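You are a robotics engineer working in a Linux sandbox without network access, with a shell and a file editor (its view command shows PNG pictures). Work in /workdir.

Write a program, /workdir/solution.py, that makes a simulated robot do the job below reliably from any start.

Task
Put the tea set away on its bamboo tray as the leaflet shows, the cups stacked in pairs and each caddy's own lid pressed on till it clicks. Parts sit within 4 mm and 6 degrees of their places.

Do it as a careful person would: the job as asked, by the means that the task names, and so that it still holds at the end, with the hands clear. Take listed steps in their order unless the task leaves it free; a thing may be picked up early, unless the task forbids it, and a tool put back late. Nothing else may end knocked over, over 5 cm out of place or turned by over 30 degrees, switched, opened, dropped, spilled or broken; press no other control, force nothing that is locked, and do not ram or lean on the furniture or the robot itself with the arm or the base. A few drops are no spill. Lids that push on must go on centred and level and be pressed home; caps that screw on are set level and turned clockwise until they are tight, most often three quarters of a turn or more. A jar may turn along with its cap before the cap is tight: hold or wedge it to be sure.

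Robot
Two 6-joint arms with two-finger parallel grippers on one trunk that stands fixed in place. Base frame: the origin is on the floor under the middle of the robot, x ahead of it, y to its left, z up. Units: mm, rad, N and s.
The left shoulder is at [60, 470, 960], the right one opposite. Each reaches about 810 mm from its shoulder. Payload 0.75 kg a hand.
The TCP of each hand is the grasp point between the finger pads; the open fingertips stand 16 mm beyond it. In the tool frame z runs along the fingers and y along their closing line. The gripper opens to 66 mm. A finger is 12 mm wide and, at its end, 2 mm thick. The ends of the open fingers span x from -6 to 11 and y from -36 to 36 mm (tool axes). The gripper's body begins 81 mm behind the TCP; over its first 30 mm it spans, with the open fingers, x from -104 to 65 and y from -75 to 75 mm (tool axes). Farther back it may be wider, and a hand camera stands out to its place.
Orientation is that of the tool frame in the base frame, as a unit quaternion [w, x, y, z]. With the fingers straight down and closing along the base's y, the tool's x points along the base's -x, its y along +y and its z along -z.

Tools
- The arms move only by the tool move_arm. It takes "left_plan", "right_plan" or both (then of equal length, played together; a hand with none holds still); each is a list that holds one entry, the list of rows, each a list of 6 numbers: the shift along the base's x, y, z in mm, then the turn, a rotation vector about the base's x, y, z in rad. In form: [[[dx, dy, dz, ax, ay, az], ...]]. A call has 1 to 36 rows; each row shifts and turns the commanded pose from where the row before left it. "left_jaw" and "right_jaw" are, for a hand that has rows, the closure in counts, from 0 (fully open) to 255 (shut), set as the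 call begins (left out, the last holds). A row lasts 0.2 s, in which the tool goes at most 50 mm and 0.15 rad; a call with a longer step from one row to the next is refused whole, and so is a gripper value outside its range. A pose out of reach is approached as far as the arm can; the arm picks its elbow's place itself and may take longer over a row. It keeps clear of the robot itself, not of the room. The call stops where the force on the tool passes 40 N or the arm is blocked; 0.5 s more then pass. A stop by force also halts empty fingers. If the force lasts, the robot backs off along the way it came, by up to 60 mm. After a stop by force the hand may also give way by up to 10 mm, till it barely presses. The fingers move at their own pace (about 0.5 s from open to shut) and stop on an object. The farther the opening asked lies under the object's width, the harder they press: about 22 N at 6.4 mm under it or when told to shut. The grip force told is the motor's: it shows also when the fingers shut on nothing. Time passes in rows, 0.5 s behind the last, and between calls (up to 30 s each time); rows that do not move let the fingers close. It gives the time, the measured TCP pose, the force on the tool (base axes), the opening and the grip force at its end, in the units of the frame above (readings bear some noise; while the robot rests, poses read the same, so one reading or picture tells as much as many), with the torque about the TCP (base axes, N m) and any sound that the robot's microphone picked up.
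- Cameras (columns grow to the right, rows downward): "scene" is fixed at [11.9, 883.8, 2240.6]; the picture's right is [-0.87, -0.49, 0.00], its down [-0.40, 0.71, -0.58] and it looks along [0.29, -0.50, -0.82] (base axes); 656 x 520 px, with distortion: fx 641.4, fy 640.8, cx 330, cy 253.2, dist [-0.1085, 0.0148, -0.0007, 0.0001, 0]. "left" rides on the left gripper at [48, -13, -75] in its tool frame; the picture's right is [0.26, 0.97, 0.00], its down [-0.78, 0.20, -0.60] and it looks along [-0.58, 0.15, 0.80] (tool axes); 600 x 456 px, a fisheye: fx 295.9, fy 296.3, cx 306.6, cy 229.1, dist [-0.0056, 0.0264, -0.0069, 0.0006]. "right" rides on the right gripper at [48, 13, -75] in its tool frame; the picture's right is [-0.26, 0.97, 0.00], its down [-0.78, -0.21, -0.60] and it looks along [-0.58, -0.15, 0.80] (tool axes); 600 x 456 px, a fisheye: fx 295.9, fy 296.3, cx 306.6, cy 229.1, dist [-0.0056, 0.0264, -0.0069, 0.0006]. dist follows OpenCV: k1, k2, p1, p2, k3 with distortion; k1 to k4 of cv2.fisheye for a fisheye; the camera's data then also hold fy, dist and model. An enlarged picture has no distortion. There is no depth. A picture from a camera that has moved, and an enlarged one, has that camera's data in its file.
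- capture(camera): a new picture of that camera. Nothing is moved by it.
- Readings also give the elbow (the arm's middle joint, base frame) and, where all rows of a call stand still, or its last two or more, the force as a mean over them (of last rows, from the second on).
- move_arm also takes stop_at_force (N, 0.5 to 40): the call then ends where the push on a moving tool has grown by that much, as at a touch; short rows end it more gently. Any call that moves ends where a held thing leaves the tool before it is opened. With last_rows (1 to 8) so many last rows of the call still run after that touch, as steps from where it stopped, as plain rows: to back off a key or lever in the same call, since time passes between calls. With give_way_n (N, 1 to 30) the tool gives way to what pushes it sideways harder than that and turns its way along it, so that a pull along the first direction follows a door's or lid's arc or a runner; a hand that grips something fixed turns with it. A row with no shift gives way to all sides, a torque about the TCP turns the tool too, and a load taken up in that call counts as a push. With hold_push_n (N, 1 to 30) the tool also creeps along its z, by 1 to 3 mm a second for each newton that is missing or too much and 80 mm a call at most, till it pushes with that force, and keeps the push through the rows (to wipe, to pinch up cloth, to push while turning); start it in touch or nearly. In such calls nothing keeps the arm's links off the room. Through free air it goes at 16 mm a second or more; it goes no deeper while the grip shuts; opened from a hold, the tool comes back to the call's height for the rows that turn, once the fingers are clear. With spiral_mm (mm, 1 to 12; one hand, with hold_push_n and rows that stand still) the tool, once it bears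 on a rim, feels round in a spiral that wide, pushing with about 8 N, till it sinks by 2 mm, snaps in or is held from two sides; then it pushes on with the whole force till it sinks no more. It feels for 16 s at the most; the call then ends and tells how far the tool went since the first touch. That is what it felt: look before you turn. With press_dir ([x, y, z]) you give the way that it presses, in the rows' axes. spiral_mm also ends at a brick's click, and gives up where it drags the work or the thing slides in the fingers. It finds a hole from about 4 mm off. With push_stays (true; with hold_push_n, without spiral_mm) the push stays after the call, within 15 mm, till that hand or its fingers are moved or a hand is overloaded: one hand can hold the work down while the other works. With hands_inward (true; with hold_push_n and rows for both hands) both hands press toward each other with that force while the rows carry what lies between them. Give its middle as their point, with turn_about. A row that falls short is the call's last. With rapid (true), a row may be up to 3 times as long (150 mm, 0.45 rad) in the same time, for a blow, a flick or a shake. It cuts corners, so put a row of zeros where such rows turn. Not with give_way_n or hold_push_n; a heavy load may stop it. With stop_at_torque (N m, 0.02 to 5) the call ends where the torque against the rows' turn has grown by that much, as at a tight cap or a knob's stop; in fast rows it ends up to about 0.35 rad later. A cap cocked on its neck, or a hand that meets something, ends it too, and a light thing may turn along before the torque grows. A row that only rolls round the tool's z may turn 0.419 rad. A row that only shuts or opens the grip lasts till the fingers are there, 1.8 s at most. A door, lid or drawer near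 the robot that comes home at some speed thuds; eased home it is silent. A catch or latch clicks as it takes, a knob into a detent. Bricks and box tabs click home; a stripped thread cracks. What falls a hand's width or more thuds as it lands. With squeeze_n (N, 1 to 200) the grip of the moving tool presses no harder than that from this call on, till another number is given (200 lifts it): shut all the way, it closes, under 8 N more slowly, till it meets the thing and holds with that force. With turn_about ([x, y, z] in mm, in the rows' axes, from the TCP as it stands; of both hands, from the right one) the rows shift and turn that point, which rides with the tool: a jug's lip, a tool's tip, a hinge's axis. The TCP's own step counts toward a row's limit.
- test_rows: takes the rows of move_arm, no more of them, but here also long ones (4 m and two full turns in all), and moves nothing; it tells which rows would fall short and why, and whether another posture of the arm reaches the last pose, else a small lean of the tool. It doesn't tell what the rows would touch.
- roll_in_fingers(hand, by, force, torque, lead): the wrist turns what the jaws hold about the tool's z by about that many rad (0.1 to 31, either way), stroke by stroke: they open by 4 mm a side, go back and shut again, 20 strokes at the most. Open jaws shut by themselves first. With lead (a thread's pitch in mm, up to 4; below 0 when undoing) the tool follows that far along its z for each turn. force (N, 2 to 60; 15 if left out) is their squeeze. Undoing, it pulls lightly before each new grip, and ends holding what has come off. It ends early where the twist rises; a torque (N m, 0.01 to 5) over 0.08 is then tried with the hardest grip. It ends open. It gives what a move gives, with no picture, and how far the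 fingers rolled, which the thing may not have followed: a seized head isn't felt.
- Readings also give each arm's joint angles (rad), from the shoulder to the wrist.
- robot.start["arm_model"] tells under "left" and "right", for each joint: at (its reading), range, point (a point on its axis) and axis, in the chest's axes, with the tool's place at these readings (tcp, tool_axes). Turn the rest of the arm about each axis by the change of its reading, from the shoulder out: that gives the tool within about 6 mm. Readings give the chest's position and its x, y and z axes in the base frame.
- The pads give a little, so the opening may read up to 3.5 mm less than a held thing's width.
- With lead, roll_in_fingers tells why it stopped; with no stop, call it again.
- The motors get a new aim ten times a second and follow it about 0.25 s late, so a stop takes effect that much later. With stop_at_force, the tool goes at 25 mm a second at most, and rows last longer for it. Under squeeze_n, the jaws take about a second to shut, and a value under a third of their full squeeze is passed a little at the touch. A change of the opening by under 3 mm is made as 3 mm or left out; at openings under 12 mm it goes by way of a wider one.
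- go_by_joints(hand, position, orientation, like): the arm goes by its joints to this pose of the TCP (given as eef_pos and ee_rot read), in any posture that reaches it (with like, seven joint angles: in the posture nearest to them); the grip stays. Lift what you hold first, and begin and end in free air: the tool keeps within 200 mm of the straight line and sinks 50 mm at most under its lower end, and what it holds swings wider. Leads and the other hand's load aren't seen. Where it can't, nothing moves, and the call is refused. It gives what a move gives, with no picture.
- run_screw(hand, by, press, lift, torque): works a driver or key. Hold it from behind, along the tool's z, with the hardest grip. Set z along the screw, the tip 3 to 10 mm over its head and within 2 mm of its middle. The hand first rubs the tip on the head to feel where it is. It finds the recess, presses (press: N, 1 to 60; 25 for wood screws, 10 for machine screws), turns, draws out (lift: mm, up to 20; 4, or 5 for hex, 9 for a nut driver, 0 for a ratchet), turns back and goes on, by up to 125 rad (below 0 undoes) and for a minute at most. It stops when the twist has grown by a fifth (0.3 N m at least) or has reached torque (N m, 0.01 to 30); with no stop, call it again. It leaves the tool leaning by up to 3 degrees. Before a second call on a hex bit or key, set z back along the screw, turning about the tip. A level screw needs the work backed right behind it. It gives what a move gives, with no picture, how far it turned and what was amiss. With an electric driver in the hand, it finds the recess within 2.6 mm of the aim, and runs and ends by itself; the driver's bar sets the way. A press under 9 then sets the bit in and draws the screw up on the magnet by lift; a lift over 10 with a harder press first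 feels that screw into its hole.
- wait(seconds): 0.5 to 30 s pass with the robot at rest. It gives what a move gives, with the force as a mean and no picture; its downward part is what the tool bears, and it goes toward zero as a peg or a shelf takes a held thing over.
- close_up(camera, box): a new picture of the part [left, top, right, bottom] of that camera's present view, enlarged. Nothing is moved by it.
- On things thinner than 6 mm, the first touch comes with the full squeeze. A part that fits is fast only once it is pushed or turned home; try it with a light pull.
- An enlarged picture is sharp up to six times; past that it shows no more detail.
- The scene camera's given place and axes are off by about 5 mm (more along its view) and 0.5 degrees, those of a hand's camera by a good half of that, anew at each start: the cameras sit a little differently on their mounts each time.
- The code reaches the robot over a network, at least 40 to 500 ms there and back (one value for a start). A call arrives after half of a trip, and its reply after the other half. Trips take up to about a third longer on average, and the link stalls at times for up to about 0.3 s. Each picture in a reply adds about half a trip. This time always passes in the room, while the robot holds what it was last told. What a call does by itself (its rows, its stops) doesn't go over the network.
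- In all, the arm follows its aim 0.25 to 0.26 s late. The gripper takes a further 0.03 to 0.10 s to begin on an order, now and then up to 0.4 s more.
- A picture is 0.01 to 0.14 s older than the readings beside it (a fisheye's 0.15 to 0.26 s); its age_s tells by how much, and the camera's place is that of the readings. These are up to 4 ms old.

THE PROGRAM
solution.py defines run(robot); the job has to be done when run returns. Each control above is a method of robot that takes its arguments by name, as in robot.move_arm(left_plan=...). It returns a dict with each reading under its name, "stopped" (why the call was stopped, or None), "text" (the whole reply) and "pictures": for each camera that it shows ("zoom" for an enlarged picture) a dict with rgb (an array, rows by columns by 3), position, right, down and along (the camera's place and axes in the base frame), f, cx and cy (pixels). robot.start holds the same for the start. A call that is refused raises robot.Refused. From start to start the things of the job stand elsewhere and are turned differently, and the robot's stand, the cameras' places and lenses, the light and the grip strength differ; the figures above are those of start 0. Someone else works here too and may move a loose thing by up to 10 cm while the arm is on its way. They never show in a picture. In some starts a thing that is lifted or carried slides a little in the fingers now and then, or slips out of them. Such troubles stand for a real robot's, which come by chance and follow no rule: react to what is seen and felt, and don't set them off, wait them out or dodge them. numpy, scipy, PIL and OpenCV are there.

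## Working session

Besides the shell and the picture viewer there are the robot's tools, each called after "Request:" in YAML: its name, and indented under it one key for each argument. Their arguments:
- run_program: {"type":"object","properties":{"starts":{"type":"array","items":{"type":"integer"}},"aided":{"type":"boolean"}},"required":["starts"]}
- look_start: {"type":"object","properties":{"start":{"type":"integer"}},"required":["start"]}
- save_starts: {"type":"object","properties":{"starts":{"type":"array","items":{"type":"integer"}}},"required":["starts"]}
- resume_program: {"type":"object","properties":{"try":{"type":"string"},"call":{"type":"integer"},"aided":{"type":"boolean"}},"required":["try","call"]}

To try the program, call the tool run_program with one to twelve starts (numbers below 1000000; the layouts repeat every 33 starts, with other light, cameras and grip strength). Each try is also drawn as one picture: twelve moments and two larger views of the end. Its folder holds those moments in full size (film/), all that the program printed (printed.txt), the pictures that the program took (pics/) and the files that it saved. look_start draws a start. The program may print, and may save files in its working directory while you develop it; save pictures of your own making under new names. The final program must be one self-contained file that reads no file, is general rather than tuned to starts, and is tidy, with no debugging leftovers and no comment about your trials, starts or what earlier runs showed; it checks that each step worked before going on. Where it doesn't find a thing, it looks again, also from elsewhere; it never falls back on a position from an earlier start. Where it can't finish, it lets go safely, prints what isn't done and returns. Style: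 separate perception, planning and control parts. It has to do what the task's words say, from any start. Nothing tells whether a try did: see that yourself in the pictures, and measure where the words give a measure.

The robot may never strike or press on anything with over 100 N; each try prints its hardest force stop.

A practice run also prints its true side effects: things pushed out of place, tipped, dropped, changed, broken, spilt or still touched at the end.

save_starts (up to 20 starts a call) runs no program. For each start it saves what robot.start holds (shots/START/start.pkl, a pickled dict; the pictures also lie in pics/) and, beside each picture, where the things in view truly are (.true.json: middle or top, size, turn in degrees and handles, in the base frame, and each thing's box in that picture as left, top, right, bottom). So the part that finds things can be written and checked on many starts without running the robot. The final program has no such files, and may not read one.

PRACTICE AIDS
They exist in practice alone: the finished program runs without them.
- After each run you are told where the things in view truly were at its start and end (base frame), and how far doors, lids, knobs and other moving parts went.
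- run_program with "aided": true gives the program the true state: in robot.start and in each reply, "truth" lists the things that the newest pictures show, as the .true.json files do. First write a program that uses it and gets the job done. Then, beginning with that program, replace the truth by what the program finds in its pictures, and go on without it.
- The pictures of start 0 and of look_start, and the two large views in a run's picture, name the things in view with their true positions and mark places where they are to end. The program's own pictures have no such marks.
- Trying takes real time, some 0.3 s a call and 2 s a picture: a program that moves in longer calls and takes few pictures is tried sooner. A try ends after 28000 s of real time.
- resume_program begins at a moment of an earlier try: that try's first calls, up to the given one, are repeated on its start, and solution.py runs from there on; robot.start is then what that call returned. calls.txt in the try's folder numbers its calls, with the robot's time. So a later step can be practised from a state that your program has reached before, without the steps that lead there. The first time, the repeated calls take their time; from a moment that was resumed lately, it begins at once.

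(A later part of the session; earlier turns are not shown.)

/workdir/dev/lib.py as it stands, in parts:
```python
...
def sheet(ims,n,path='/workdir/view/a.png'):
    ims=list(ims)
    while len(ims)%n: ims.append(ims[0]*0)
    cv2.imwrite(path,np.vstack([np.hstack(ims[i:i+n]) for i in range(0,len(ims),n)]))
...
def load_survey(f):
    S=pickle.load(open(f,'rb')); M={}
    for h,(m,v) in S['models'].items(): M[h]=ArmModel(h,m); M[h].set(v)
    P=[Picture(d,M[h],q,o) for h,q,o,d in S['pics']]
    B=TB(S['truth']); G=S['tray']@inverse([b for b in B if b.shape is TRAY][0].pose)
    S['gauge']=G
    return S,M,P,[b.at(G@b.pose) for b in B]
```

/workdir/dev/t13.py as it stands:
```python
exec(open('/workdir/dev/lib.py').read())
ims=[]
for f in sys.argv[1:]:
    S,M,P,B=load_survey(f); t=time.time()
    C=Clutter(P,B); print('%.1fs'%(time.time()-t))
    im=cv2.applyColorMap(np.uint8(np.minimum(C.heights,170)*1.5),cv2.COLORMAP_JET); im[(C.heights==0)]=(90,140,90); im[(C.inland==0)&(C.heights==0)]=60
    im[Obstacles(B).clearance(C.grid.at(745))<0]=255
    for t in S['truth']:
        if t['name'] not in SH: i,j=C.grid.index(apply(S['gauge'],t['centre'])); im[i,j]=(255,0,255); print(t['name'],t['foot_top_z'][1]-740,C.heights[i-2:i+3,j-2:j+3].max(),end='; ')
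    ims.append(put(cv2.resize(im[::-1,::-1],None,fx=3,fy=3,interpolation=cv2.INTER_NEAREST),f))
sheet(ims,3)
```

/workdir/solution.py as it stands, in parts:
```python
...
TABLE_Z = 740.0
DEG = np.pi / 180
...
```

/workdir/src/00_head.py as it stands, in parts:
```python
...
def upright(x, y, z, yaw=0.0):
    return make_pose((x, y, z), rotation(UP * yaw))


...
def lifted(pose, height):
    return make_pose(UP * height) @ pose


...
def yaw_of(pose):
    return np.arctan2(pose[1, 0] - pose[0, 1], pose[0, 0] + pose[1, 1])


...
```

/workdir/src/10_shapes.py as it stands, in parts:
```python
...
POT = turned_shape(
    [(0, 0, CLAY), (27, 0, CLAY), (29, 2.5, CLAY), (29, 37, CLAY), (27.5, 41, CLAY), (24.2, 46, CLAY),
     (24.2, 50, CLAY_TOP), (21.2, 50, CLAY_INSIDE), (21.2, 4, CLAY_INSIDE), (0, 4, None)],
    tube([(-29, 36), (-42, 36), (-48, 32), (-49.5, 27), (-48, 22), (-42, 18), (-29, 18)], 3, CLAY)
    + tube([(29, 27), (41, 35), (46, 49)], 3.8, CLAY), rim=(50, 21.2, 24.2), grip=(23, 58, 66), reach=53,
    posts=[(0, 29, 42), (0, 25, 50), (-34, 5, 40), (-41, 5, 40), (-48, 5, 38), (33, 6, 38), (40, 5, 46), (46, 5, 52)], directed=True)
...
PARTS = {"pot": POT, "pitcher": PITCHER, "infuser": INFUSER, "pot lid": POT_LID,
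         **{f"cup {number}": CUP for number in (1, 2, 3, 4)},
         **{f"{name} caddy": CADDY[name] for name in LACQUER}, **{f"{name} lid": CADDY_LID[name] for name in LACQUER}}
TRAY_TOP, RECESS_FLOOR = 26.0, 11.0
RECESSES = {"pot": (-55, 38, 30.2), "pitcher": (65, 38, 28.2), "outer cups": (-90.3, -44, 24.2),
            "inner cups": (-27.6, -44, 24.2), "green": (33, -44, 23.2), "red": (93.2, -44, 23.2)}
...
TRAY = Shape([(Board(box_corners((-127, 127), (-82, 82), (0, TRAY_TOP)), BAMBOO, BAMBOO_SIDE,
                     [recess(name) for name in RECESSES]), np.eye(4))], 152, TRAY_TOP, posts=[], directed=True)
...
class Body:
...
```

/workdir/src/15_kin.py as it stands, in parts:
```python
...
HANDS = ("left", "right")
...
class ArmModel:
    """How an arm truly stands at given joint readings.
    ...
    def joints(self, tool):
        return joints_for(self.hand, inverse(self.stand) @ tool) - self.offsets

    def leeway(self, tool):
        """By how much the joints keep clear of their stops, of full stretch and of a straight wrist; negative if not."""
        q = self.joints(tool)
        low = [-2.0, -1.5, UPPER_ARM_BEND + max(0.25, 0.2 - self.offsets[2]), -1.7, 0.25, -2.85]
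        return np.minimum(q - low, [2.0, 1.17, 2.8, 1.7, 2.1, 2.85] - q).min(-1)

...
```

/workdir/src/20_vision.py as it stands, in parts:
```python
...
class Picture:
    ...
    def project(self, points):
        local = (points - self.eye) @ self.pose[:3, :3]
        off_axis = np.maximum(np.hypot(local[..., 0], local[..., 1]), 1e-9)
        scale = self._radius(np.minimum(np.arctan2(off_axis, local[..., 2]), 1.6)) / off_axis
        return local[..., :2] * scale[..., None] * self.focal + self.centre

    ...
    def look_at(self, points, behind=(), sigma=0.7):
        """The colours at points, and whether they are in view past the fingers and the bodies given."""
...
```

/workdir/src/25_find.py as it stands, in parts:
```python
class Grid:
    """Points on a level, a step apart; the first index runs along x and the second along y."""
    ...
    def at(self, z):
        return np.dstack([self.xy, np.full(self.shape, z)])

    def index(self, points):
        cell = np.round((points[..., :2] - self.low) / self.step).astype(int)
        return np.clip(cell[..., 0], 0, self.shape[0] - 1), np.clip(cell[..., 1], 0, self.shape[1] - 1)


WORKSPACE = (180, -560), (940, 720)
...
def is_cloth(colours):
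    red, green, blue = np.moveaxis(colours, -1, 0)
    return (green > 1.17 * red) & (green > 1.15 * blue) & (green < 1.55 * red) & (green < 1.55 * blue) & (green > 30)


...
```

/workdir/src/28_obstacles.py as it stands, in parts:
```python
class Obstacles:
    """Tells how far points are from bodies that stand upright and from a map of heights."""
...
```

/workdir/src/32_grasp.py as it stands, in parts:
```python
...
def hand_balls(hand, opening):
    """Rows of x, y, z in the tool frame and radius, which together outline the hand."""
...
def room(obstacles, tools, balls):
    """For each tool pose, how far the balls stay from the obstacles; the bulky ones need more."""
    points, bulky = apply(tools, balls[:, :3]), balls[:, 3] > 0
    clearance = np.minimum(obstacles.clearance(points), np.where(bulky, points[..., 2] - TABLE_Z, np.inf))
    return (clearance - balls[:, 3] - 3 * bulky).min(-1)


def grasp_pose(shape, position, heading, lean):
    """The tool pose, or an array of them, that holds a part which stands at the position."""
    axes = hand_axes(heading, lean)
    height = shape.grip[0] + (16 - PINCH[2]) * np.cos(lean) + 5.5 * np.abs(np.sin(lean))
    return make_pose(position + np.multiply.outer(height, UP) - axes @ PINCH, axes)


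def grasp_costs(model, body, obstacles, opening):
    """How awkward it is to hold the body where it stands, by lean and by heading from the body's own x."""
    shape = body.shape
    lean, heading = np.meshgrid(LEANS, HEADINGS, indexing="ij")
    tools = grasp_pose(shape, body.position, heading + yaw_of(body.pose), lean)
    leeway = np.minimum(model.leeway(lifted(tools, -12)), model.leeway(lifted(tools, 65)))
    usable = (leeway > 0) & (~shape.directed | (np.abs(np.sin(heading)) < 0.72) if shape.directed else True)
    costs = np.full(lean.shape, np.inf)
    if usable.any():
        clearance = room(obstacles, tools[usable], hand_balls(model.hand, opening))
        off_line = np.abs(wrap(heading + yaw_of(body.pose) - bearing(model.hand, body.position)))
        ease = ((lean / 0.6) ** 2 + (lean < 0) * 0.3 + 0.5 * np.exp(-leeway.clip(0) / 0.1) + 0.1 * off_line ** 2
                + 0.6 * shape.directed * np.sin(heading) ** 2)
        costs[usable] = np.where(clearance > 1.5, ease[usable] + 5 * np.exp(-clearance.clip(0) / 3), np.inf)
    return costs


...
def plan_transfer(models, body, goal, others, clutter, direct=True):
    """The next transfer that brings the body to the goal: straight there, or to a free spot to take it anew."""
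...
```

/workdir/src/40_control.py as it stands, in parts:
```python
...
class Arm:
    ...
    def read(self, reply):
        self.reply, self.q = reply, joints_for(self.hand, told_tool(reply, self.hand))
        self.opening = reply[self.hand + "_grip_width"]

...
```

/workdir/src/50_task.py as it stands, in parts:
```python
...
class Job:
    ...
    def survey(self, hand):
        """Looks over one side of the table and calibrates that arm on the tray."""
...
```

View /workdir/view/a.png

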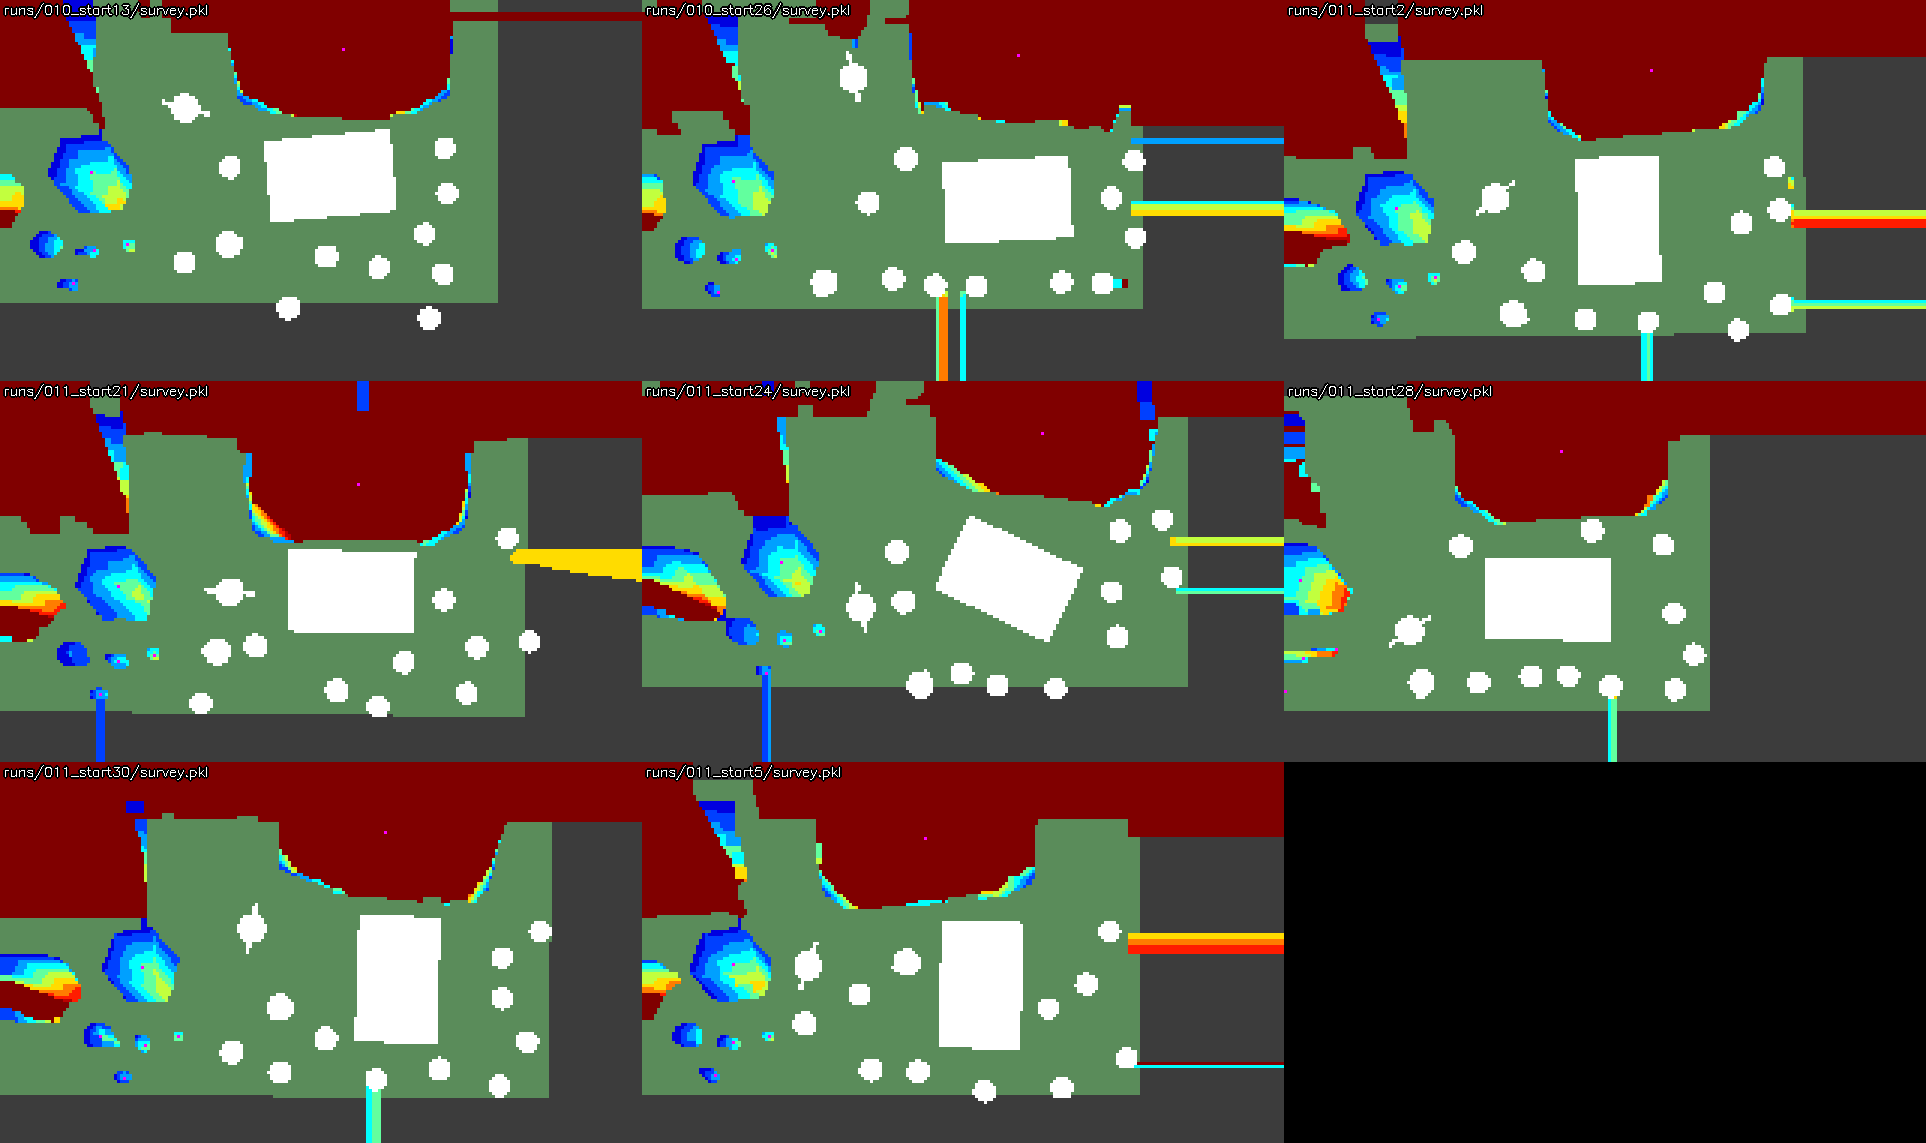

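```bash
cd /workdir && cat > src/27_clutter.py <<'EOF'
class Clutter:
    """Whatever else stands on the cloth, as heights: a place is free where a picture shows the cloth through it."""
    LEVELS = np.arange(0, 161, 16)
    TALL = 300

    def __init__(self, pictures, known):
        self.grid = grid = Grid(*WORKSPACE, 6)
        points = np.stack([grid.at(TABLE_Z + level) for level in self.LEVELS])
        cloth, other = np.zeros((2, *points.shape[:-1]))
        for picture in pictures:
            colours, seen = picture.look_at(points, known)
            seen &= np.linalg.norm(grid.xy - picture.eye[:2], axis=-1) < 2.5 * (picture.eye[2] - points[..., 2])
            green = is_cloth(colours)
            cloth, other = cloth + (seen & green), other + (seen & ~green)
        free, explained = cloth > 0.1 * other, Obstacles(known).clearance(points[0]) < 12
        self.inland = self.cloth_depth(free[0], explained)
        solid = ~free & (other > 0) & (self.inland > 15) & ~explained
        solid[1:] &= (other[1:] > 2) & (self.inland > 45) | solid[:1]
        solid[4:] = False
        begun = np.cumsum(ndimage.binary_opening(solid, np.ones((1, 2, 2))), 0) > 0
        ended = begun & free
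        heights = begun[-1] * np.where(ended.any(0), self.LEVELS[ended.argmax(0)], self.TALL)
        heights = ndimage.grey_closing(heights, 4)
        nearest = ndimage.distance_transform_edt(self.inland <= 27, return_indices=True)[1]
        self.heights = np.maximum(heights, ndimage.grey_opening(heights[tuple(nearest)], 9))
        levels = np.arange(0, self.TALL + 60, grid.step)
        self.distance = ndimage.distance_transform_edt(levels >= self.heights[..., None]) * grid.step

    def cloth_depth(self, bare, explained):
        """How far each place lies inside the rectangle of the cloth."""
        labels, _ = ndimage.label(ndimage.binary_opening(bare | explained))
        table = labels == np.bincount(labels[bare & (labels > 0)]).argmax()
        corners = cv2.boxPoints(cv2.minAreaRect(np.float32(np.argwhere(table & bare)[:, ::-1])))
        covered = cv2.fillConvexPoly(np.zeros(bare.shape, np.uint8), np.int32(corners.round()), 1)
        return ndimage.distance_transform_edt(np.pad(covered, 1))[1:-1, 1:-1] * self.grid.step

    def clearance(self, points):
        cells = (points - [*self.grid.low, TABLE_Z]) / self.grid.step
        return ndimage.map_coordinates(self.distance, np.moveaxis(cells, -1, 0), order=1, mode="nearest") - 7
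EOF
python dev/t13.py runs/010_start*/survey.pkl runs/011_start*/survey.pkl; python -c "
import cv2;i=cv2.imread('view/a.png');cv2.imwrite('view/a.png',cv2.resize(i,None,fx=.66,fy=.66,interpolation=cv2.INTER_AREA))"
```

```text
2.7s
leaflet 265.0 300; battery candle 70.0 96; candle cup 34.0 64; lantern roof 64.0 80; gourd finial 38.0 48; 2.5s
leaflet 265.0 300; battery candle 70.0 96; lantern roof 64.0 80; candle cup 34.0 64; gourd finial 38.0 48; 2.5s
battery candle 70.0 96; leaflet 265.0 300; lantern roof 64.0 80; candle cup 34.0 80; gourd finial 38.0 48; 2.5s
leaflet 265.0 300; battery candle 70.0 96; lantern roof 64.0 80; candle cup 34.0 64; gourd finial 38.0 48; 2.4s
battery candle 70.0 80; candle cup 34.0 80; lantern roof 64.0 80; gourd finial 38.0 48; leaflet 265.0 300; 2.7s
leaflet 265.0 300; battery candle 70.0 144; lantern roof 64.0 80; candle cup 34.0 112; gourd finial 38.0 0; 2.8s
battery candle 70.0 80; leaflet 265.0 300; candle cup 34.0 80; lantern roof 64.0 80; gourd finial 38.0 48; drip pan 12.0 80; 2.5s
leaflet 265.0 300; battery candle 70.0 96; lantern roof 64.0 80; candle cup 34.0 80; gourd finial 38.0 48; 
```

View /workdir/view/a.png

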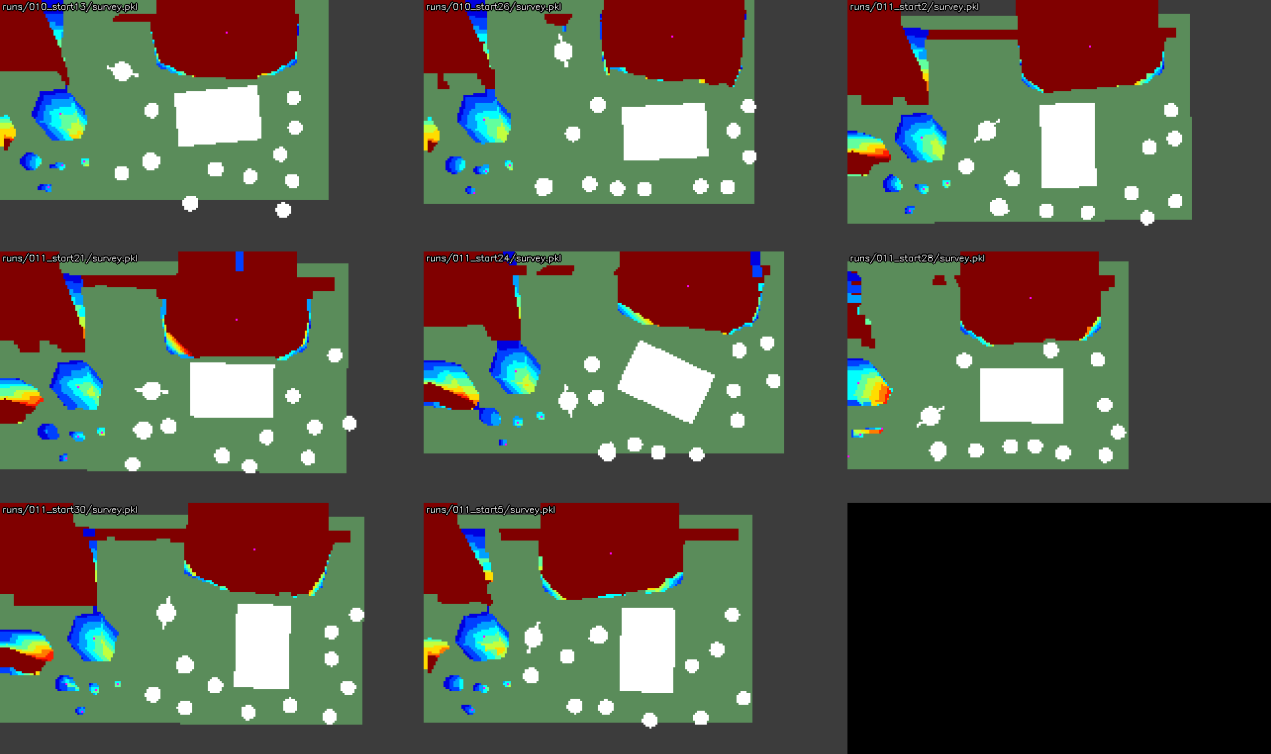

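```bash
cd /workdir && python - <<'EOF'
s=open('src/27_clutter.py').read()
old=s[s.index("        cloth, other = np.zeros"):s.index("        solid[4:] = False")]
new='''        cloth, others = 0, []
        for picture in pictures:
            colours, seen = picture.look_at(points, known)
            seen &= np.linalg.norm(grid.xy - picture.eye[:2], axis=-1) < 2.5 * (picture.eye[2] - points[..., 2])
            cloth = cloth + (seen & is_cloth(colours))
            others.append(seen & ~is_cloth(colours))
        free, explained = cloth > 0.1 * np.sum(others, 0), Obstacles(known).clearance(points[0]) < 12
        self.inland = self.cloth_depth(free[0], explained)
        hiding = 0
        for picture, other in zip(pictures, others):
            rays = points[:4] - picture.eye
            behind = picture.eye + rays * (TABLE_Z - picture.eye[2]) / rays[..., 2:]
            hiding = hiding + (other[:4] & (self.inland[grid.index(behind)] > 15))
        solid = np.zeros_like(free)
        solid[:4] = ~free[:4] & (hiding >= np.reshape([1, 2, 2, 2], (4, 1, 1))) & ~explained
'''
s=s.replace(old,new).replace("        solid[4:] = False\n","")
open('src/27_clutter.py','w').write(s)
EOF
python dev/t13.py runs/010_start*/survey.pkl runs/011_start*/survey.pkl; python -c "
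import cv2;i=cv2.imread('view/a.png');cv2.imwrite('view/a.png',cv2.resize(i,None,fx=.5,fy=.5,interpolation=cv2.INTER_AREA))"
```

```text
2.3s
leaflet 265.0 300; battery candle 70.0 96; candle cup 34.0 80; lantern roof 64.0 80; gourd finial 38.0 64; 1.9s
leaflet 265.0 300; battery candle 70.0 96; lantern roof 64.0 80; candle cup 34.0 80; gourd finial 38.0 64; 1.9s
battery candle 70.0 96; leaflet 265.0 300; lantern roof 64.0 80; candle cup 34.0 80; gourd finial 38.0 48; 1.8s
leaflet 265.0 300; battery candle 70.0 96; lantern roof 64.0 80; candle cup 34.0 64; gourd finial 38.0 64; 2.1s
battery candle 70.0 80; candle cup 34.0 80; lantern roof 64.0 80; gourd finial 38.0 48; leaflet 265.0 300; 2.1s
leaflet 265.0 300; battery candle 70.0 160; lantern roof 64.0 80; candle cup 34.0 112; gourd finial 38.0 0; 1.9s
battery candle 70.0 80; leaflet 265.0 300; candle cup 34.0 80; lantern roof 64.0 80; gourd finial 38.0 48; drip pan 12.0 80; 1.9s
leaflet 265.0 300; battery candle 70.0 96; lantern roof 64.0 80; candle cup 34.0 80; gourd finial 38.0 48; 
```

View /workdir/view/a.png

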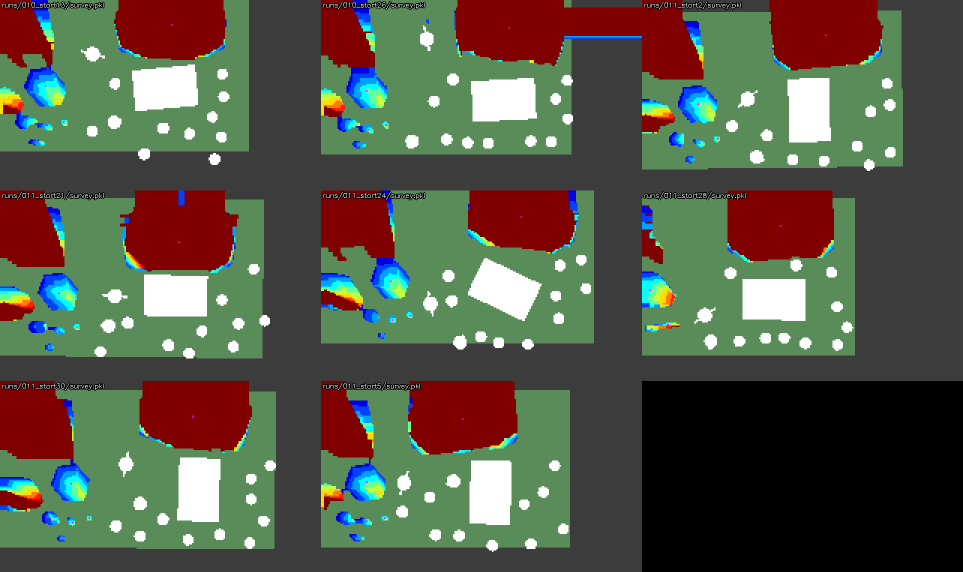

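```bash
cd /workdir && cat > dev/t15.py <<'EOF'
exec(open('/workdir/dev/lib.py').read())
ims=[]
for f in sys.argv[1:]:
    S,M,P,B=load_survey(f); C=Clutter(P,B)
    edge=(C.heights>0)&~ndimage.binary_erosion(C.heights>0)
    pts=C.grid.at(TABLE_Z)[edge]
    print([t for t in S['truth'] if t['name']=='leaflet'][0])
    for p in (P[1],P[15]):
        im=np.uint8(p.rgb.clip(0,255))[:,:,::-1].copy()
        for u,v in p.project(pts): cv2.circle(im,(int(u),int(v)),1,(255,0,255),-1)
        ims.append(im)
sheet(ims,2)
EOF
python dev/t15.py runs/011_start21/survey.pkl runs/011_start28/survey.pkl
```

```text
{'name': 'leaflet', 'centre': [734.0, 11.0, 873.0], 'size': [420.0, 193.0, 265.0], 'yaw': -89.0, 'tilt': 0, 'foot_top_z': [740.0, 1005.0]}
{'name': 'leaflet', 'centre': [786.0, 171.0, 873.0], 'size': [420.0, 193.0, 265.0], 'yaw': -89.0, 'tilt': 0, 'foot_top_z': [740.0, 1005.0]}
```

View /workdir/view/a.png

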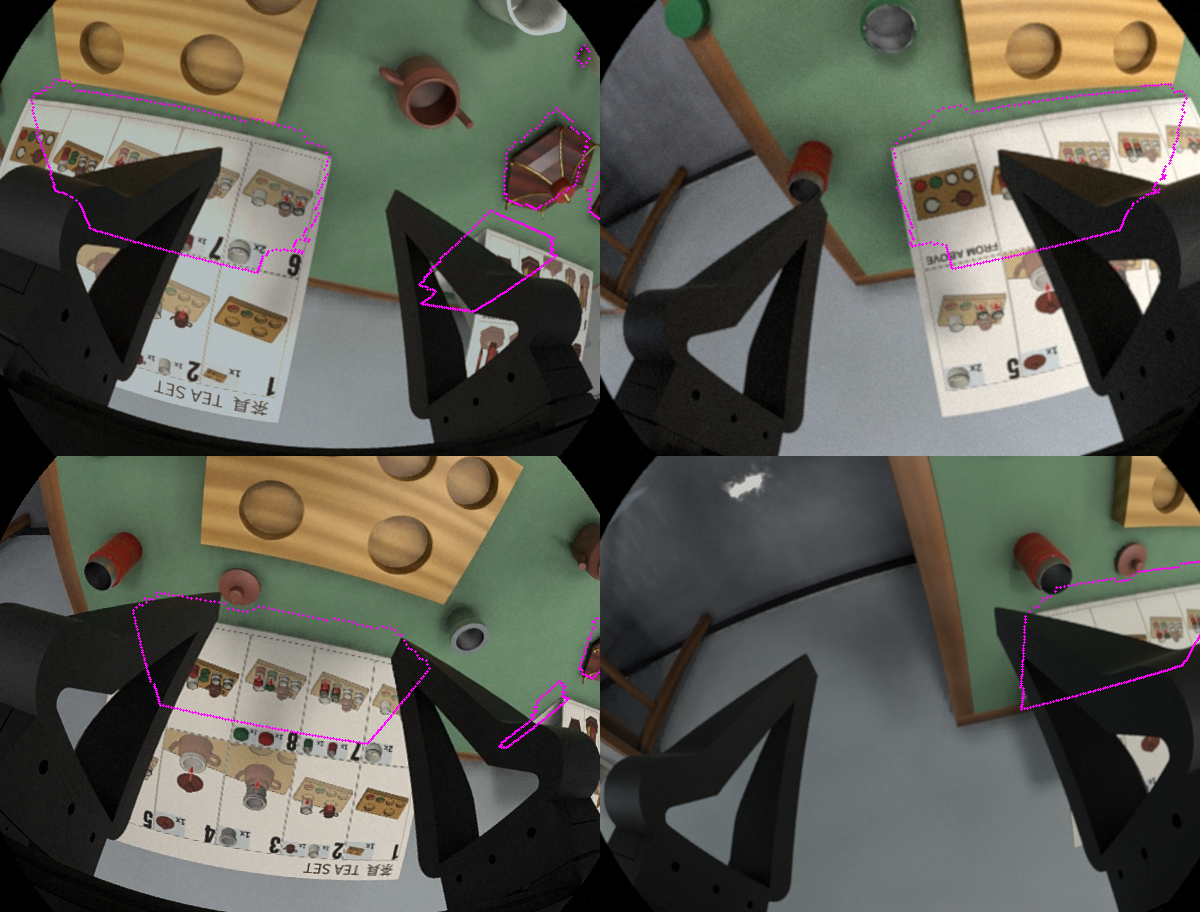

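```bash
cd /workdir && python - <<'EOF'
s=open('src/27_clutter.py').read()
old=s[s.index("        hiding = 0"):s.index("        begun =")]
new='''        hiding = 0
        for picture, other in zip(pictures, others):
            rays = points[1:4] - picture.eye
            behind = picture.eye + rays * (TABLE_Z - picture.eye[2]) / rays[..., 2:]
            hiding = hiding + (other[1:4] & free[0][grid.index(behind)])
        solid = np.zeros_like(free)
        solid[0], solid[1:4] = np.any(others, 0)[0] & (self.inland > 15), hiding >= 2
        solid &= ~free & ~explained
'''
s=s.replace(old,new)
open('src/27_clutter.py','w').write(s)
EOF
python dev/t13.py runs/010_start*/survey.pkl runs/011_start*/survey.pkl; python -c "
import cv2;i=cv2.imread('view/a.png');cv2.imwrite('view/a.png',cv2.resize(i,None,fx=.5,fy=.5,interpolation=cv2.INTER_AREA))"
```

```text
2.3s
leaflet 265.0 300; battery candle 70.0 96; candle cup 34.0 64; lantern roof 64.0 80; gourd finial 38.0 48; 1.8s
leaflet 265.0 300; battery candle 70.0 96; lantern roof 64.0 80; candle cup 34.0 64; gourd finial 38.0 48; 1.8s
battery candle 70.0 96; leaflet 265.0 300; lantern roof 64.0 80; candle cup 34.0 80; gourd finial 38.0 48; 2.0s
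leaflet 265.0 300; battery candle 70.0 96; lantern roof 64.0 80; candle cup 34.0 64; gourd finial 38.0 64; 1.9s
battery candle 70.0 80; candle cup 34.0 80; lantern roof 64.0 80; gourd finial 38.0 48; leaflet 265.0 300; 1.8s
leaflet 265.0 300; battery candle 70.0 144; lantern roof 64.0 80; candle cup 34.0 112; gourd finial 38.0 0; 2.4s
battery candle 70.0 80; leaflet 265.0 300; candle cup 34.0 80; lantern roof 64.0 80; gourd finial 38.0 48; drip pan 12.0 80; 2.0s
leaflet 265.0 300; battery candle 70.0 96; lantern roof 64.0 80; candle cup 34.0 80; gourd finial 38.0 48; 
```

View /workdir/view/a.png

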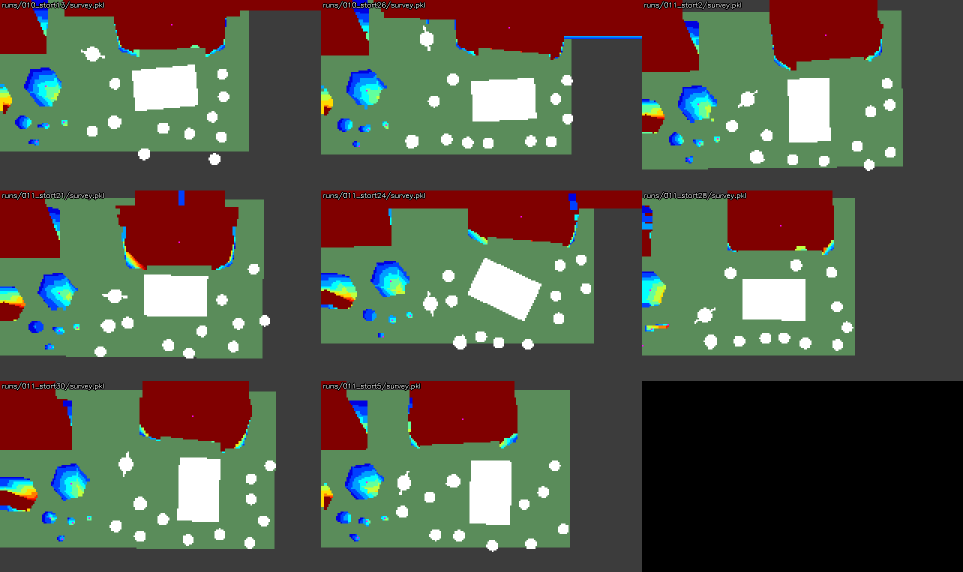

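```bash
cd /workdir && python - <<'EOF'
s=open('src/27_clutter.py').read()
s=s.replace("""        self.heights = np.maximum(heights, ndimage.grey_opening(heights[tuple(nearest)], 9))
""","""        heights = np.maximum(heights, ndimage.grey_opening(heights[tuple(nearest)], 9))
        leaning = heights == self.TALL
        self.heights = np.where(leaning, np.minimum(self.TALL, 60 + 2.2 * grid.step * np.cumsum(leaning, 0)), heights)
""").replace("    TALL = 300\n","    TALL = 300      # what no picture sees over is a leaflet, which leans away from the robot\n")
open('src/27_clutter.py','w').write(s)
s=open('src/32_grasp.py').read()
s=s.replace("usable = (leeway > 0) & (~shape.directed | (np.abs(np.sin(heading)) < 0.72) if shape.directed else True)","usable = (leeway > 0) & (shape.directed * np.abs(np.sin(heading)) < 0.72)")
open('src/32_grasp.py','w').write(s)
EOF
cat > dev/t16.py <<'EOF'
exec(open('/workdir/dev/lib.py').read())
def named(B):
    out={};k=0
    for b in B:
        if b.shape is TRAY: out['tray']=b;continue
        n=next((n for n in PARTS if PARTS[n] is b.shape and n not in out),None)
        if n: out[n]=Body(b.shape,b.pose,n)
    return out
def seat(tray,name,z=RECESS_FLOOR,yaw=0): return tray@upright(*RECESSES[name][:2],z,yaw)
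def goals(T):
    return {'pot':seat(T,'pot'),'pitcher':seat(T,'pitcher',yaw=np.pi),'infuser':seat(T,'pot',30),'pot lid':seat(T,'pot',62),
     'cup 1':seat(T,'outer cups'),'cup 2':seat(T,'inner cups'),'cup 3':seat(T,'outer cups',35),'cup 4':seat(T,'inner cups',35),
     'green caddy':seat(T,'green'),'red caddy':seat(T,'red'),'green lid':seat(T,'green',61),'red lid':seat(T,'red',61)}
def simulate(M,W,C):
    out=[]
    for n,g in goals(W['tray'].pose).items():
        if n not in W: out.append(n+':?');continue
        txt=n+':'
        for hop in range(3):
            t=plan_transfer(M,W[n],g,[b for k,b in W.items() if k!=n],C)
            if t.hand is None: txt+='FAIL'; W[n]=W[n].at(g); break
            txt+='%s%d(%.1f)'%(t.hand[0],round(t.lean/DEG),t.cost); W[n]=W[n].at(t.goal)
            if np.linalg.norm(t.goal[:3,3]-g[:3,3])<1: break
        out.append(txt)
    return ' '.join(out)
if __name__=='__main__':
  for f in sys.argv[1:]:
    S,M,P,B=load_survey(f); C=Clutter(P,B); t=time.time()
    print(f[5:16],simulate(M,named(B),C),'%.0fs'%(time.time()-t))
EOF
python dev/t16.py runs/010_start*/survey.pkl runs/011_start*/survey.pkl
```

```text
010_start13 pot:FAIL pitcher:l10(0.5) infuser:l30(4.5) pot lid:l30(2.8) cup 1:FAIL cup 2:FAIL cup 3:l0(8.9)r45(5.6) cup 4:l40(4.4) green caddy:r20(6.5)l25(2.2) red caddy:r0(4.4)l20(1.3) green lid:r0(6.8)l30(3.7) red lid:r10(6.0)l20(2.5) 10s
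010_start26 pot:FAIL pitcher:l10(6.1)r20(2.0) infuser:l25(3.9) pot lid:l25(2.2) cup 1:l10(3.1) cup 2:l15(3.5) cup 3:l10(0.4) cup 4:r20(1.4) green caddy:r10(0.4) red caddy:r10(0.3) green lid:r10(1.7) red lid:r0(1.4) 1s
011_start2/ pot:l0(1.3) pitcher:l15(1.1) infuser:l0(2.0) pot lid:l0(0.6) cup 1:l0(3.1) cup 2:r15(3.6) cup 3:r10(0.5) cup 4:r15(0.9) green caddy:r30(2.7) red caddy:FAIL green lid:r25(3.2) red lid:l35(4.6) 1s
011_start21 pot:l20(2.9) pitcher:l40(4.9) infuser:l15(2.9) pot lid:l15(1.6) cup 1:l0(2.9) cup 2:l10(3.1) cup 3:r0(3.5)l0(0.3) cup 4:l15(1.0) green caddy:r10(0.4) red caddy:r10(0.3) green lid:r10(1.8) red lid:r0(1.4) 4s
011_start24 pot:l0(12.6)r50(8.5) pitcher:l0(4.5)r15(1.0) infuser:l35(5.4) pot lid:l35(3.6) cup 1:l10(3.3) cup 2:l15(3.5) cup 3:r15(4.7)l10(0.6) cup 4:r25(2.1) green caddy:r15(0.7) red caddy:r0(0.1) green lid:r15(2.0) red lid:r0(1.3) 5s
011_start28 pot:l0(0.8) pitcher:l10(0.7) infuser:l0(2.1) pot lid:l40(5.9) cup 1:l0(2.8) cup 2:l0(2.8) cup 3:l0(0.2) cup 4:l0(0.2) green caddy:l20(1.3) red caddy:r35(3.2) green lid:l30(3.7) red lid:l10(1.7) 1s
011_start30 pot:l10(5.3)r10(1.4) pitcher:l0(6.1)r25(2.5) infuser:l15(3.1) pot lid:r15(1.4) cup 1:r30(5.1) cup 2:r0(2.8) cup 3:r0(0.2) cup 4:r0(0.2) green caddy:r10(0.3) red caddy:r15(1.0) green lid:r10(1.8) red lid:r20(2.5) 2s
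011_start5/ pot:l25(3.6) pitcher:l10(1.2) infuser:l25(4.1) pot lid:l30(2.8) cup 1:l20(4.1) cup 2:l10(3.2) cup 3:l20(1.4) cup 4:l15(1.0) green caddy:l30(2.3) red caddy:r20(1.6) green lid:r30(3.9) red lid:r20(2.7) 1s
```

```bash
cd /workdir && cat > dev/t17.py <<'EOF'
__name__='x'
exec(open('/workdir/dev/t16.py').read())
def why(f,n):
    S,M,P,B=load_survey(f); C=Clutter(P,B); W=named(B); G=goals(W['tray'].pose)
    for k in G:
        if k==n: break
        W[k]=W[k].at(G[k])
    O=Obstacles([b for k,b in W.items() if k!=n],C); O2=Obstacles([b for k,b in W.items() if k!=n])
    sh=W[n].shape
    for nm,pose,op in (('pick',W[n].pose,sh.grip[2]),('place',G[n],sh.grip[1]+RELEASE)):
      for h in HANDS:
        lean,heading=np.meshgrid(LEANS,HEADINGS,indexing='ij')
        T=grasp_pose(sh,pose[:3,3],heading+yaw_of(pose),lean)
        lw=np.minimum(M[h].leeway(lifted(T,-12)),M[h].leeway(lifted(T,65)))
        c=room(O,T,hand_balls(h,op)); c2=room(O2,T,hand_balls(h,op)); ok=lw>0; d=ok&(sh.directed*np.abs(np.sin(heading))<0.72)
        print(f[5:16],n,nm,h,pose[:3,3],'yaw %d'%(yaw_of(pose)/DEG),'reach leans',np.round(np.unique(lean[ok])/DEG)[:1],'dir',np.round(np.unique(lean[d])/DEG)[:1],'room',c[d].max().round(1) if d.any() else None,c2[d].max().round(1) if d.any() else None, M[h].offsets)
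why('runs/010_start13/survey.pkl','pot');why('runs/010_start13/survey.pkl','cup 1');why('runs/010_start26/survey.pkl','pot');why('runs/011_start2/survey.pkl','red caddy')
EOF
python dev/t17.py
```

```text
010_start13 pot pick left [722.84 350.37 740.  ] yaw 75 reach leans [25.] dir [] room None None [ 0.01 -0.   -0.   -0.03 -0.05  0.  ]
010_start13 pot pick right [722.84 350.37 740.  ] yaw 75 reach leans [] dir [] room None None [-0.    0.01 -0.01  0.   -0.03 -0.09]
010_start13 pot place left [554.34   1.43 751.  ] yaw 95 reach leans [30.] dir [30.] room 8.0 8.0 [ 0.01 -0.   -0.   -0.03 -0.05  0.  ]
010_start13 pot place right [554.34   1.43 751.  ] yaw 95 reach leans [30.] dir [30.] room 8.0 8.0 [-0.    0.01 -0.01  0.   -0.03 -0.09]
010_start13 cup 1 pick left [604.14 261.59 740.  ] yaw -97 reach leans [-20.] dir [-20.] room 63.5 55.0 [ 0.01 -0.   -0.   -0.03 -0.05  0.  ]
010_start13 cup 1 pick right [604.14 261.59 740.  ] yaw -97 reach leans [] dir [] room None None [-0.    0.01 -0.01  0.   -0.03 -0.09]
010_start13 cup 1 place left [639.3 -26.  751. ] yaw 95 reach leans [] dir [] room None None [ 0.01 -0.   -0.   -0.03 -0.05  0.  ]
010_start13 cup 1 place right [639.3 -26.  751. ] yaw 95 reach leans [50.] dir [50.] room 1.2 1.2 [-0.    0.01 -0.01  0.   -0.03 -0.09]
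010_start26 pot pick left [782.9  298.03 740.  ] yaw -168 reach leans [] dir [] room None None [ 0.01 -0.01  0.01 -0.03 -0.01  0.07]
010_start26 pot pick right [782.9  298.03 740.  ] yaw -168 reach leans [] dir [] room None None [ 0.01  0.   -0.   -0.07  0.03 -0.01]
010_start26 pot place left [574.12  46.64 751.  ] yaw -86 reach leans [-20.] dir [25.] room 8.0 8.0 [ 0.01 -0.01  0.01 -0.03 -0.01  0.07]
010_start26 pot place right [574.12  46.64 751.  ] yaw -86 reach leans [45.] dir [50.] room 8.0 8.0 [ 0.01  0.   -0.   -0.07  0.03 -0.01]
011_start2/ red caddy pick left [ 604.13 -258.48  740.  ] yaw -2 reach leans [] dir [] room None None [-0.   -0.   -0.01  0.05  0.03 -0.04]
011_start2/ red caddy pick right [ 604.13 -258.48  740.  ] yaw -2 reach leans [-20.] dir [-20.] room 94.5 55.0 [ 0.01 -0.    0.    0.02 -0.02 -0.02]
011_start2/ red caddy place left [592.56  11.02 751.  ] yaw 1 reach leans [35.] dir [35.] room -0.4 -0.4 [-0.   -0.   -0.01  0.05  0.03 -0.04]
011_start2/ red caddy place right [592.56  11.02 751.  ] yaw 1 reach leans [40.] dir [40.] room -3.4 -3.4 [ 0.01 -0.    0.    0.02 -0.02 -0.02]
```

```bash
cd /workdir && cat > dev/t18.py <<'EOF'
__name__='x'
exec(open('/workdir/dev/t16.py').read())
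import pickle
r=pickle.load(open('shots/0/start.pkl','rb'))
for j in r['arm_model']['left']['joints'] if 'joints' in r['arm_model']['left'] else r['arm_model']['left'].items(): print(j)
M=ArmModel('left',np.eye(4))
for pos,hs in (((722.8,350.4,740),(35,25,-10)),((783,298,740),(-13,12)),((639.3,-26,751),(-40,))):
  for h in hs:
    for l in (35,45,55,65,75):
        T=grasp_pose(POT,np.array(pos),h*DEG,l*DEG)
        print(pos,h,l,M.joints(lifted(T,-12)),M.joints(lifted(T,65)))
EOF
python dev/t18.py
```

```text
('at', [0.90897, 0.29793, 0.0, 1.35926, 0.00244, 1.50081, 0.90408])
('range', [[-3.05433, 3.05433], [-1.81514, 1.22173], [0.0, 0.0], [0.03491, 3.10669], [-3.05433, 3.05433], [-1.8326, 2.19911], [-3.05433, 3.05433]])
('point', [[60.0, 470.0, -48.0], [60.0, 470.0, 0.0], [60.0, 470.0, 0.0], [149.1, 355.6, 269.3], [271.5, 198.4, 252.1], [332.8, 119.8, 243.4], [331.5, 121.0, 138.7]])
('axis', [[0.0, 0.0, -1.0], [0.7889, 0.6145, 0.0], [0.0, 0.0, 0.0], [0.7889, 0.6145, 0.0], [-0.6122, 0.786, 0.0862], [0.7888, 0.6147, -0.0024], [0.0119, -0.0114, 0.9999]])
('slides', [False, False, False, False, False, False, False])
('tcp', [330.5, 122.1, 43.7])
('tool_axes', [[-0.9999, 0.0039, 0.0112], [0.0041, 0.9999, 0.0113], [-0.0111, 0.0114, -0.9999]])
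(722.8, 350.4, 740) 35 35 [-0.32  1.25  0.54  0.56  1.03 -1.15] [-0.32  1.14  0.51  0.53  1.16 -1.06]
(722.8, 350.4, 740) 35 45 [-0.36  1.18  0.76  0.85  0.89 -1.42] [-0.36  1.04  0.78  0.78  0.98 -1.31]
(722.8, 350.4, 740) 35 55 [-0.39  1.18  0.87  1.15  0.86 -1.71] [-0.39  1.02  0.92  1.07  0.91 -1.58]
(722.8, 350.4, 740) 35 65 [-0.42  1.22  0.91  1.43  0.91 -1.95] [-0.42  1.04  1.    1.36  0.92 -1.84]
(722.8, 350.4, 740) 35 75 [-0.44  1.29  0.9   1.64  1.   -2.13] [-0.44  1.09  1.02  1.6   1.   -2.05]
(722.8, 350.4, 740) 25 35 [-0.3   1.14  0.76  0.54  0.84 -1.02] [-0.3   1.02  0.74  0.49  0.96 -0.93]
(722.8, 350.4, 740) 25 45 [-0.33  1.09  0.95  0.89  0.68 -1.36] [-0.33  0.94  0.97  0.78  0.77 -1.22]
(722.8, 350.4, 740) 25 55 [-0.36  1.09  1.07  1.3   0.65 -1.76] [-0.36  0.92  1.11  1.16  0.69 -1.58]
(722.8, 350.4, 740) 25 65 [-0.39  1.12  1.12  1.65  0.73 -2.11] [-0.39  0.94  1.2   1.53  0.73 -1.95]
(722.8, 350.4, 740) 25 75 [-0.4   1.19  1.13  1.9   0.86 -2.33] [-0.4   0.99  1.23  1.82  0.84 -2.22]
(722.8, 350.4, 740) -10 35 [-0.18  1.02  1.01  0.01  0.5  -0.01] [-0.18  0.89  1.    0.    0.64 -0.01]
(722.8, 350.4, 740) -10 45 [-0.18  0.97  1.21  0.02  0.18 -0.02] [-0.18  0.82  1.22  0.01  0.32 -0.01]
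(722.8, 350.4, 740) -10 55 [-0.18  0.96  1.34  3.11  0.12 -3.11] [-0.18  0.79  1.38  0.35  0.01 -0.35]
(722.8, 350.4, 740) -10 65 [-0.18  1.    1.41  3.13  0.4  -3.13] [-0.18  0.81  1.48  3.12  0.28 -3.13]
(722.8, 350.4, 740) -10 75 [-0.18  1.06  1.43  3.13  0.66 -3.14] [-0.18  0.86  1.53  3.13  0.55 -3.13]
(783, 298, 740) -13 35 [-0.23  1.42  0.2   0.01  0.91 -0.01] [-0.23  1.29  0.2   0.01  1.04 -0.01]
(783, 298, 740) -13 45 [-0.24  1.31  0.49  0.01  0.55 -0.02] [-0.24  1.17  0.53  0.01  0.66 -0.01]
(783, 298, 740) -13 55 [-0.24  1.21  0.8   0.04  0.17 -0.05] [-0.24  1.05  0.86  0.03  0.28 -0.03]
(783, 298, 740) -13 65 [-0.24  1.21  0.93  3.08  0.13 -3.08] [-0.24  1.03  1.02  2.93  0.04 -2.94]
(783, 298, 740) -13 75 [-0.24  1.25  0.97  3.12  0.39 -3.12] [-0.24  1.05  1.09  3.11  0.32 -3.12]
(783, 298, 740) 12 35 [-0.31  1.42  0.2   0.34  1.01 -0.63] [-0.31  1.3   0.2   0.32  1.12 -0.58]
(783, 298, 740) 12 45 [-0.34  1.45  0.2   0.51  0.85 -0.76] [-0.34  1.33  0.2   0.46  0.96 -0.69]
(783, 298, 740) 12 55 [-0.36  1.36  0.49  0.88  0.6  -1.14] [-0.36  1.18  0.59  0.8   0.66 -1.04]
(783, 298, 740) 12 65 [-0.37  1.33  0.67  1.43  0.53 -1.68] [-0.37  1.14  0.79  1.31  0.54 -1.54]
(783, 298, 740) 12 75 [-0.39  1.37  0.71  1.87  0.6  -2.1 ] [-0.39  1.16  0.87  1.79  0.59 -2.01]
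(639.3, -26, 751) -40 35 [-0.71  1.4   0.2   0.01  0.93 -0.01] [-0.71  1.28  0.2   0.01  1.05 -0.01]
(639.3, -26, 751) -40 45 [-0.71  1.44  0.2   0.01  0.72 -0.02] [-0.71  1.31  0.2   0.01  0.84 -0.02]
(639.3, -26, 751) -40 55 [-0.71  1.31  0.55  0.03  0.32 -0.04] [-0.71  1.15  0.61  0.03  0.42 -0.03]
(639.3, -26, 751) -40 65 [-0.71  1.27  0.75  2.51  0.02 -2.52] [-0.71  1.09  0.84  0.17  0.07 -0.17]
(639.3, -26, 751) -40 75 [-0.71  1.3   0.82  3.1   0.29 -3.1 ] [-0.71  1.1   0.95  3.08  0.22 -3.09]
```

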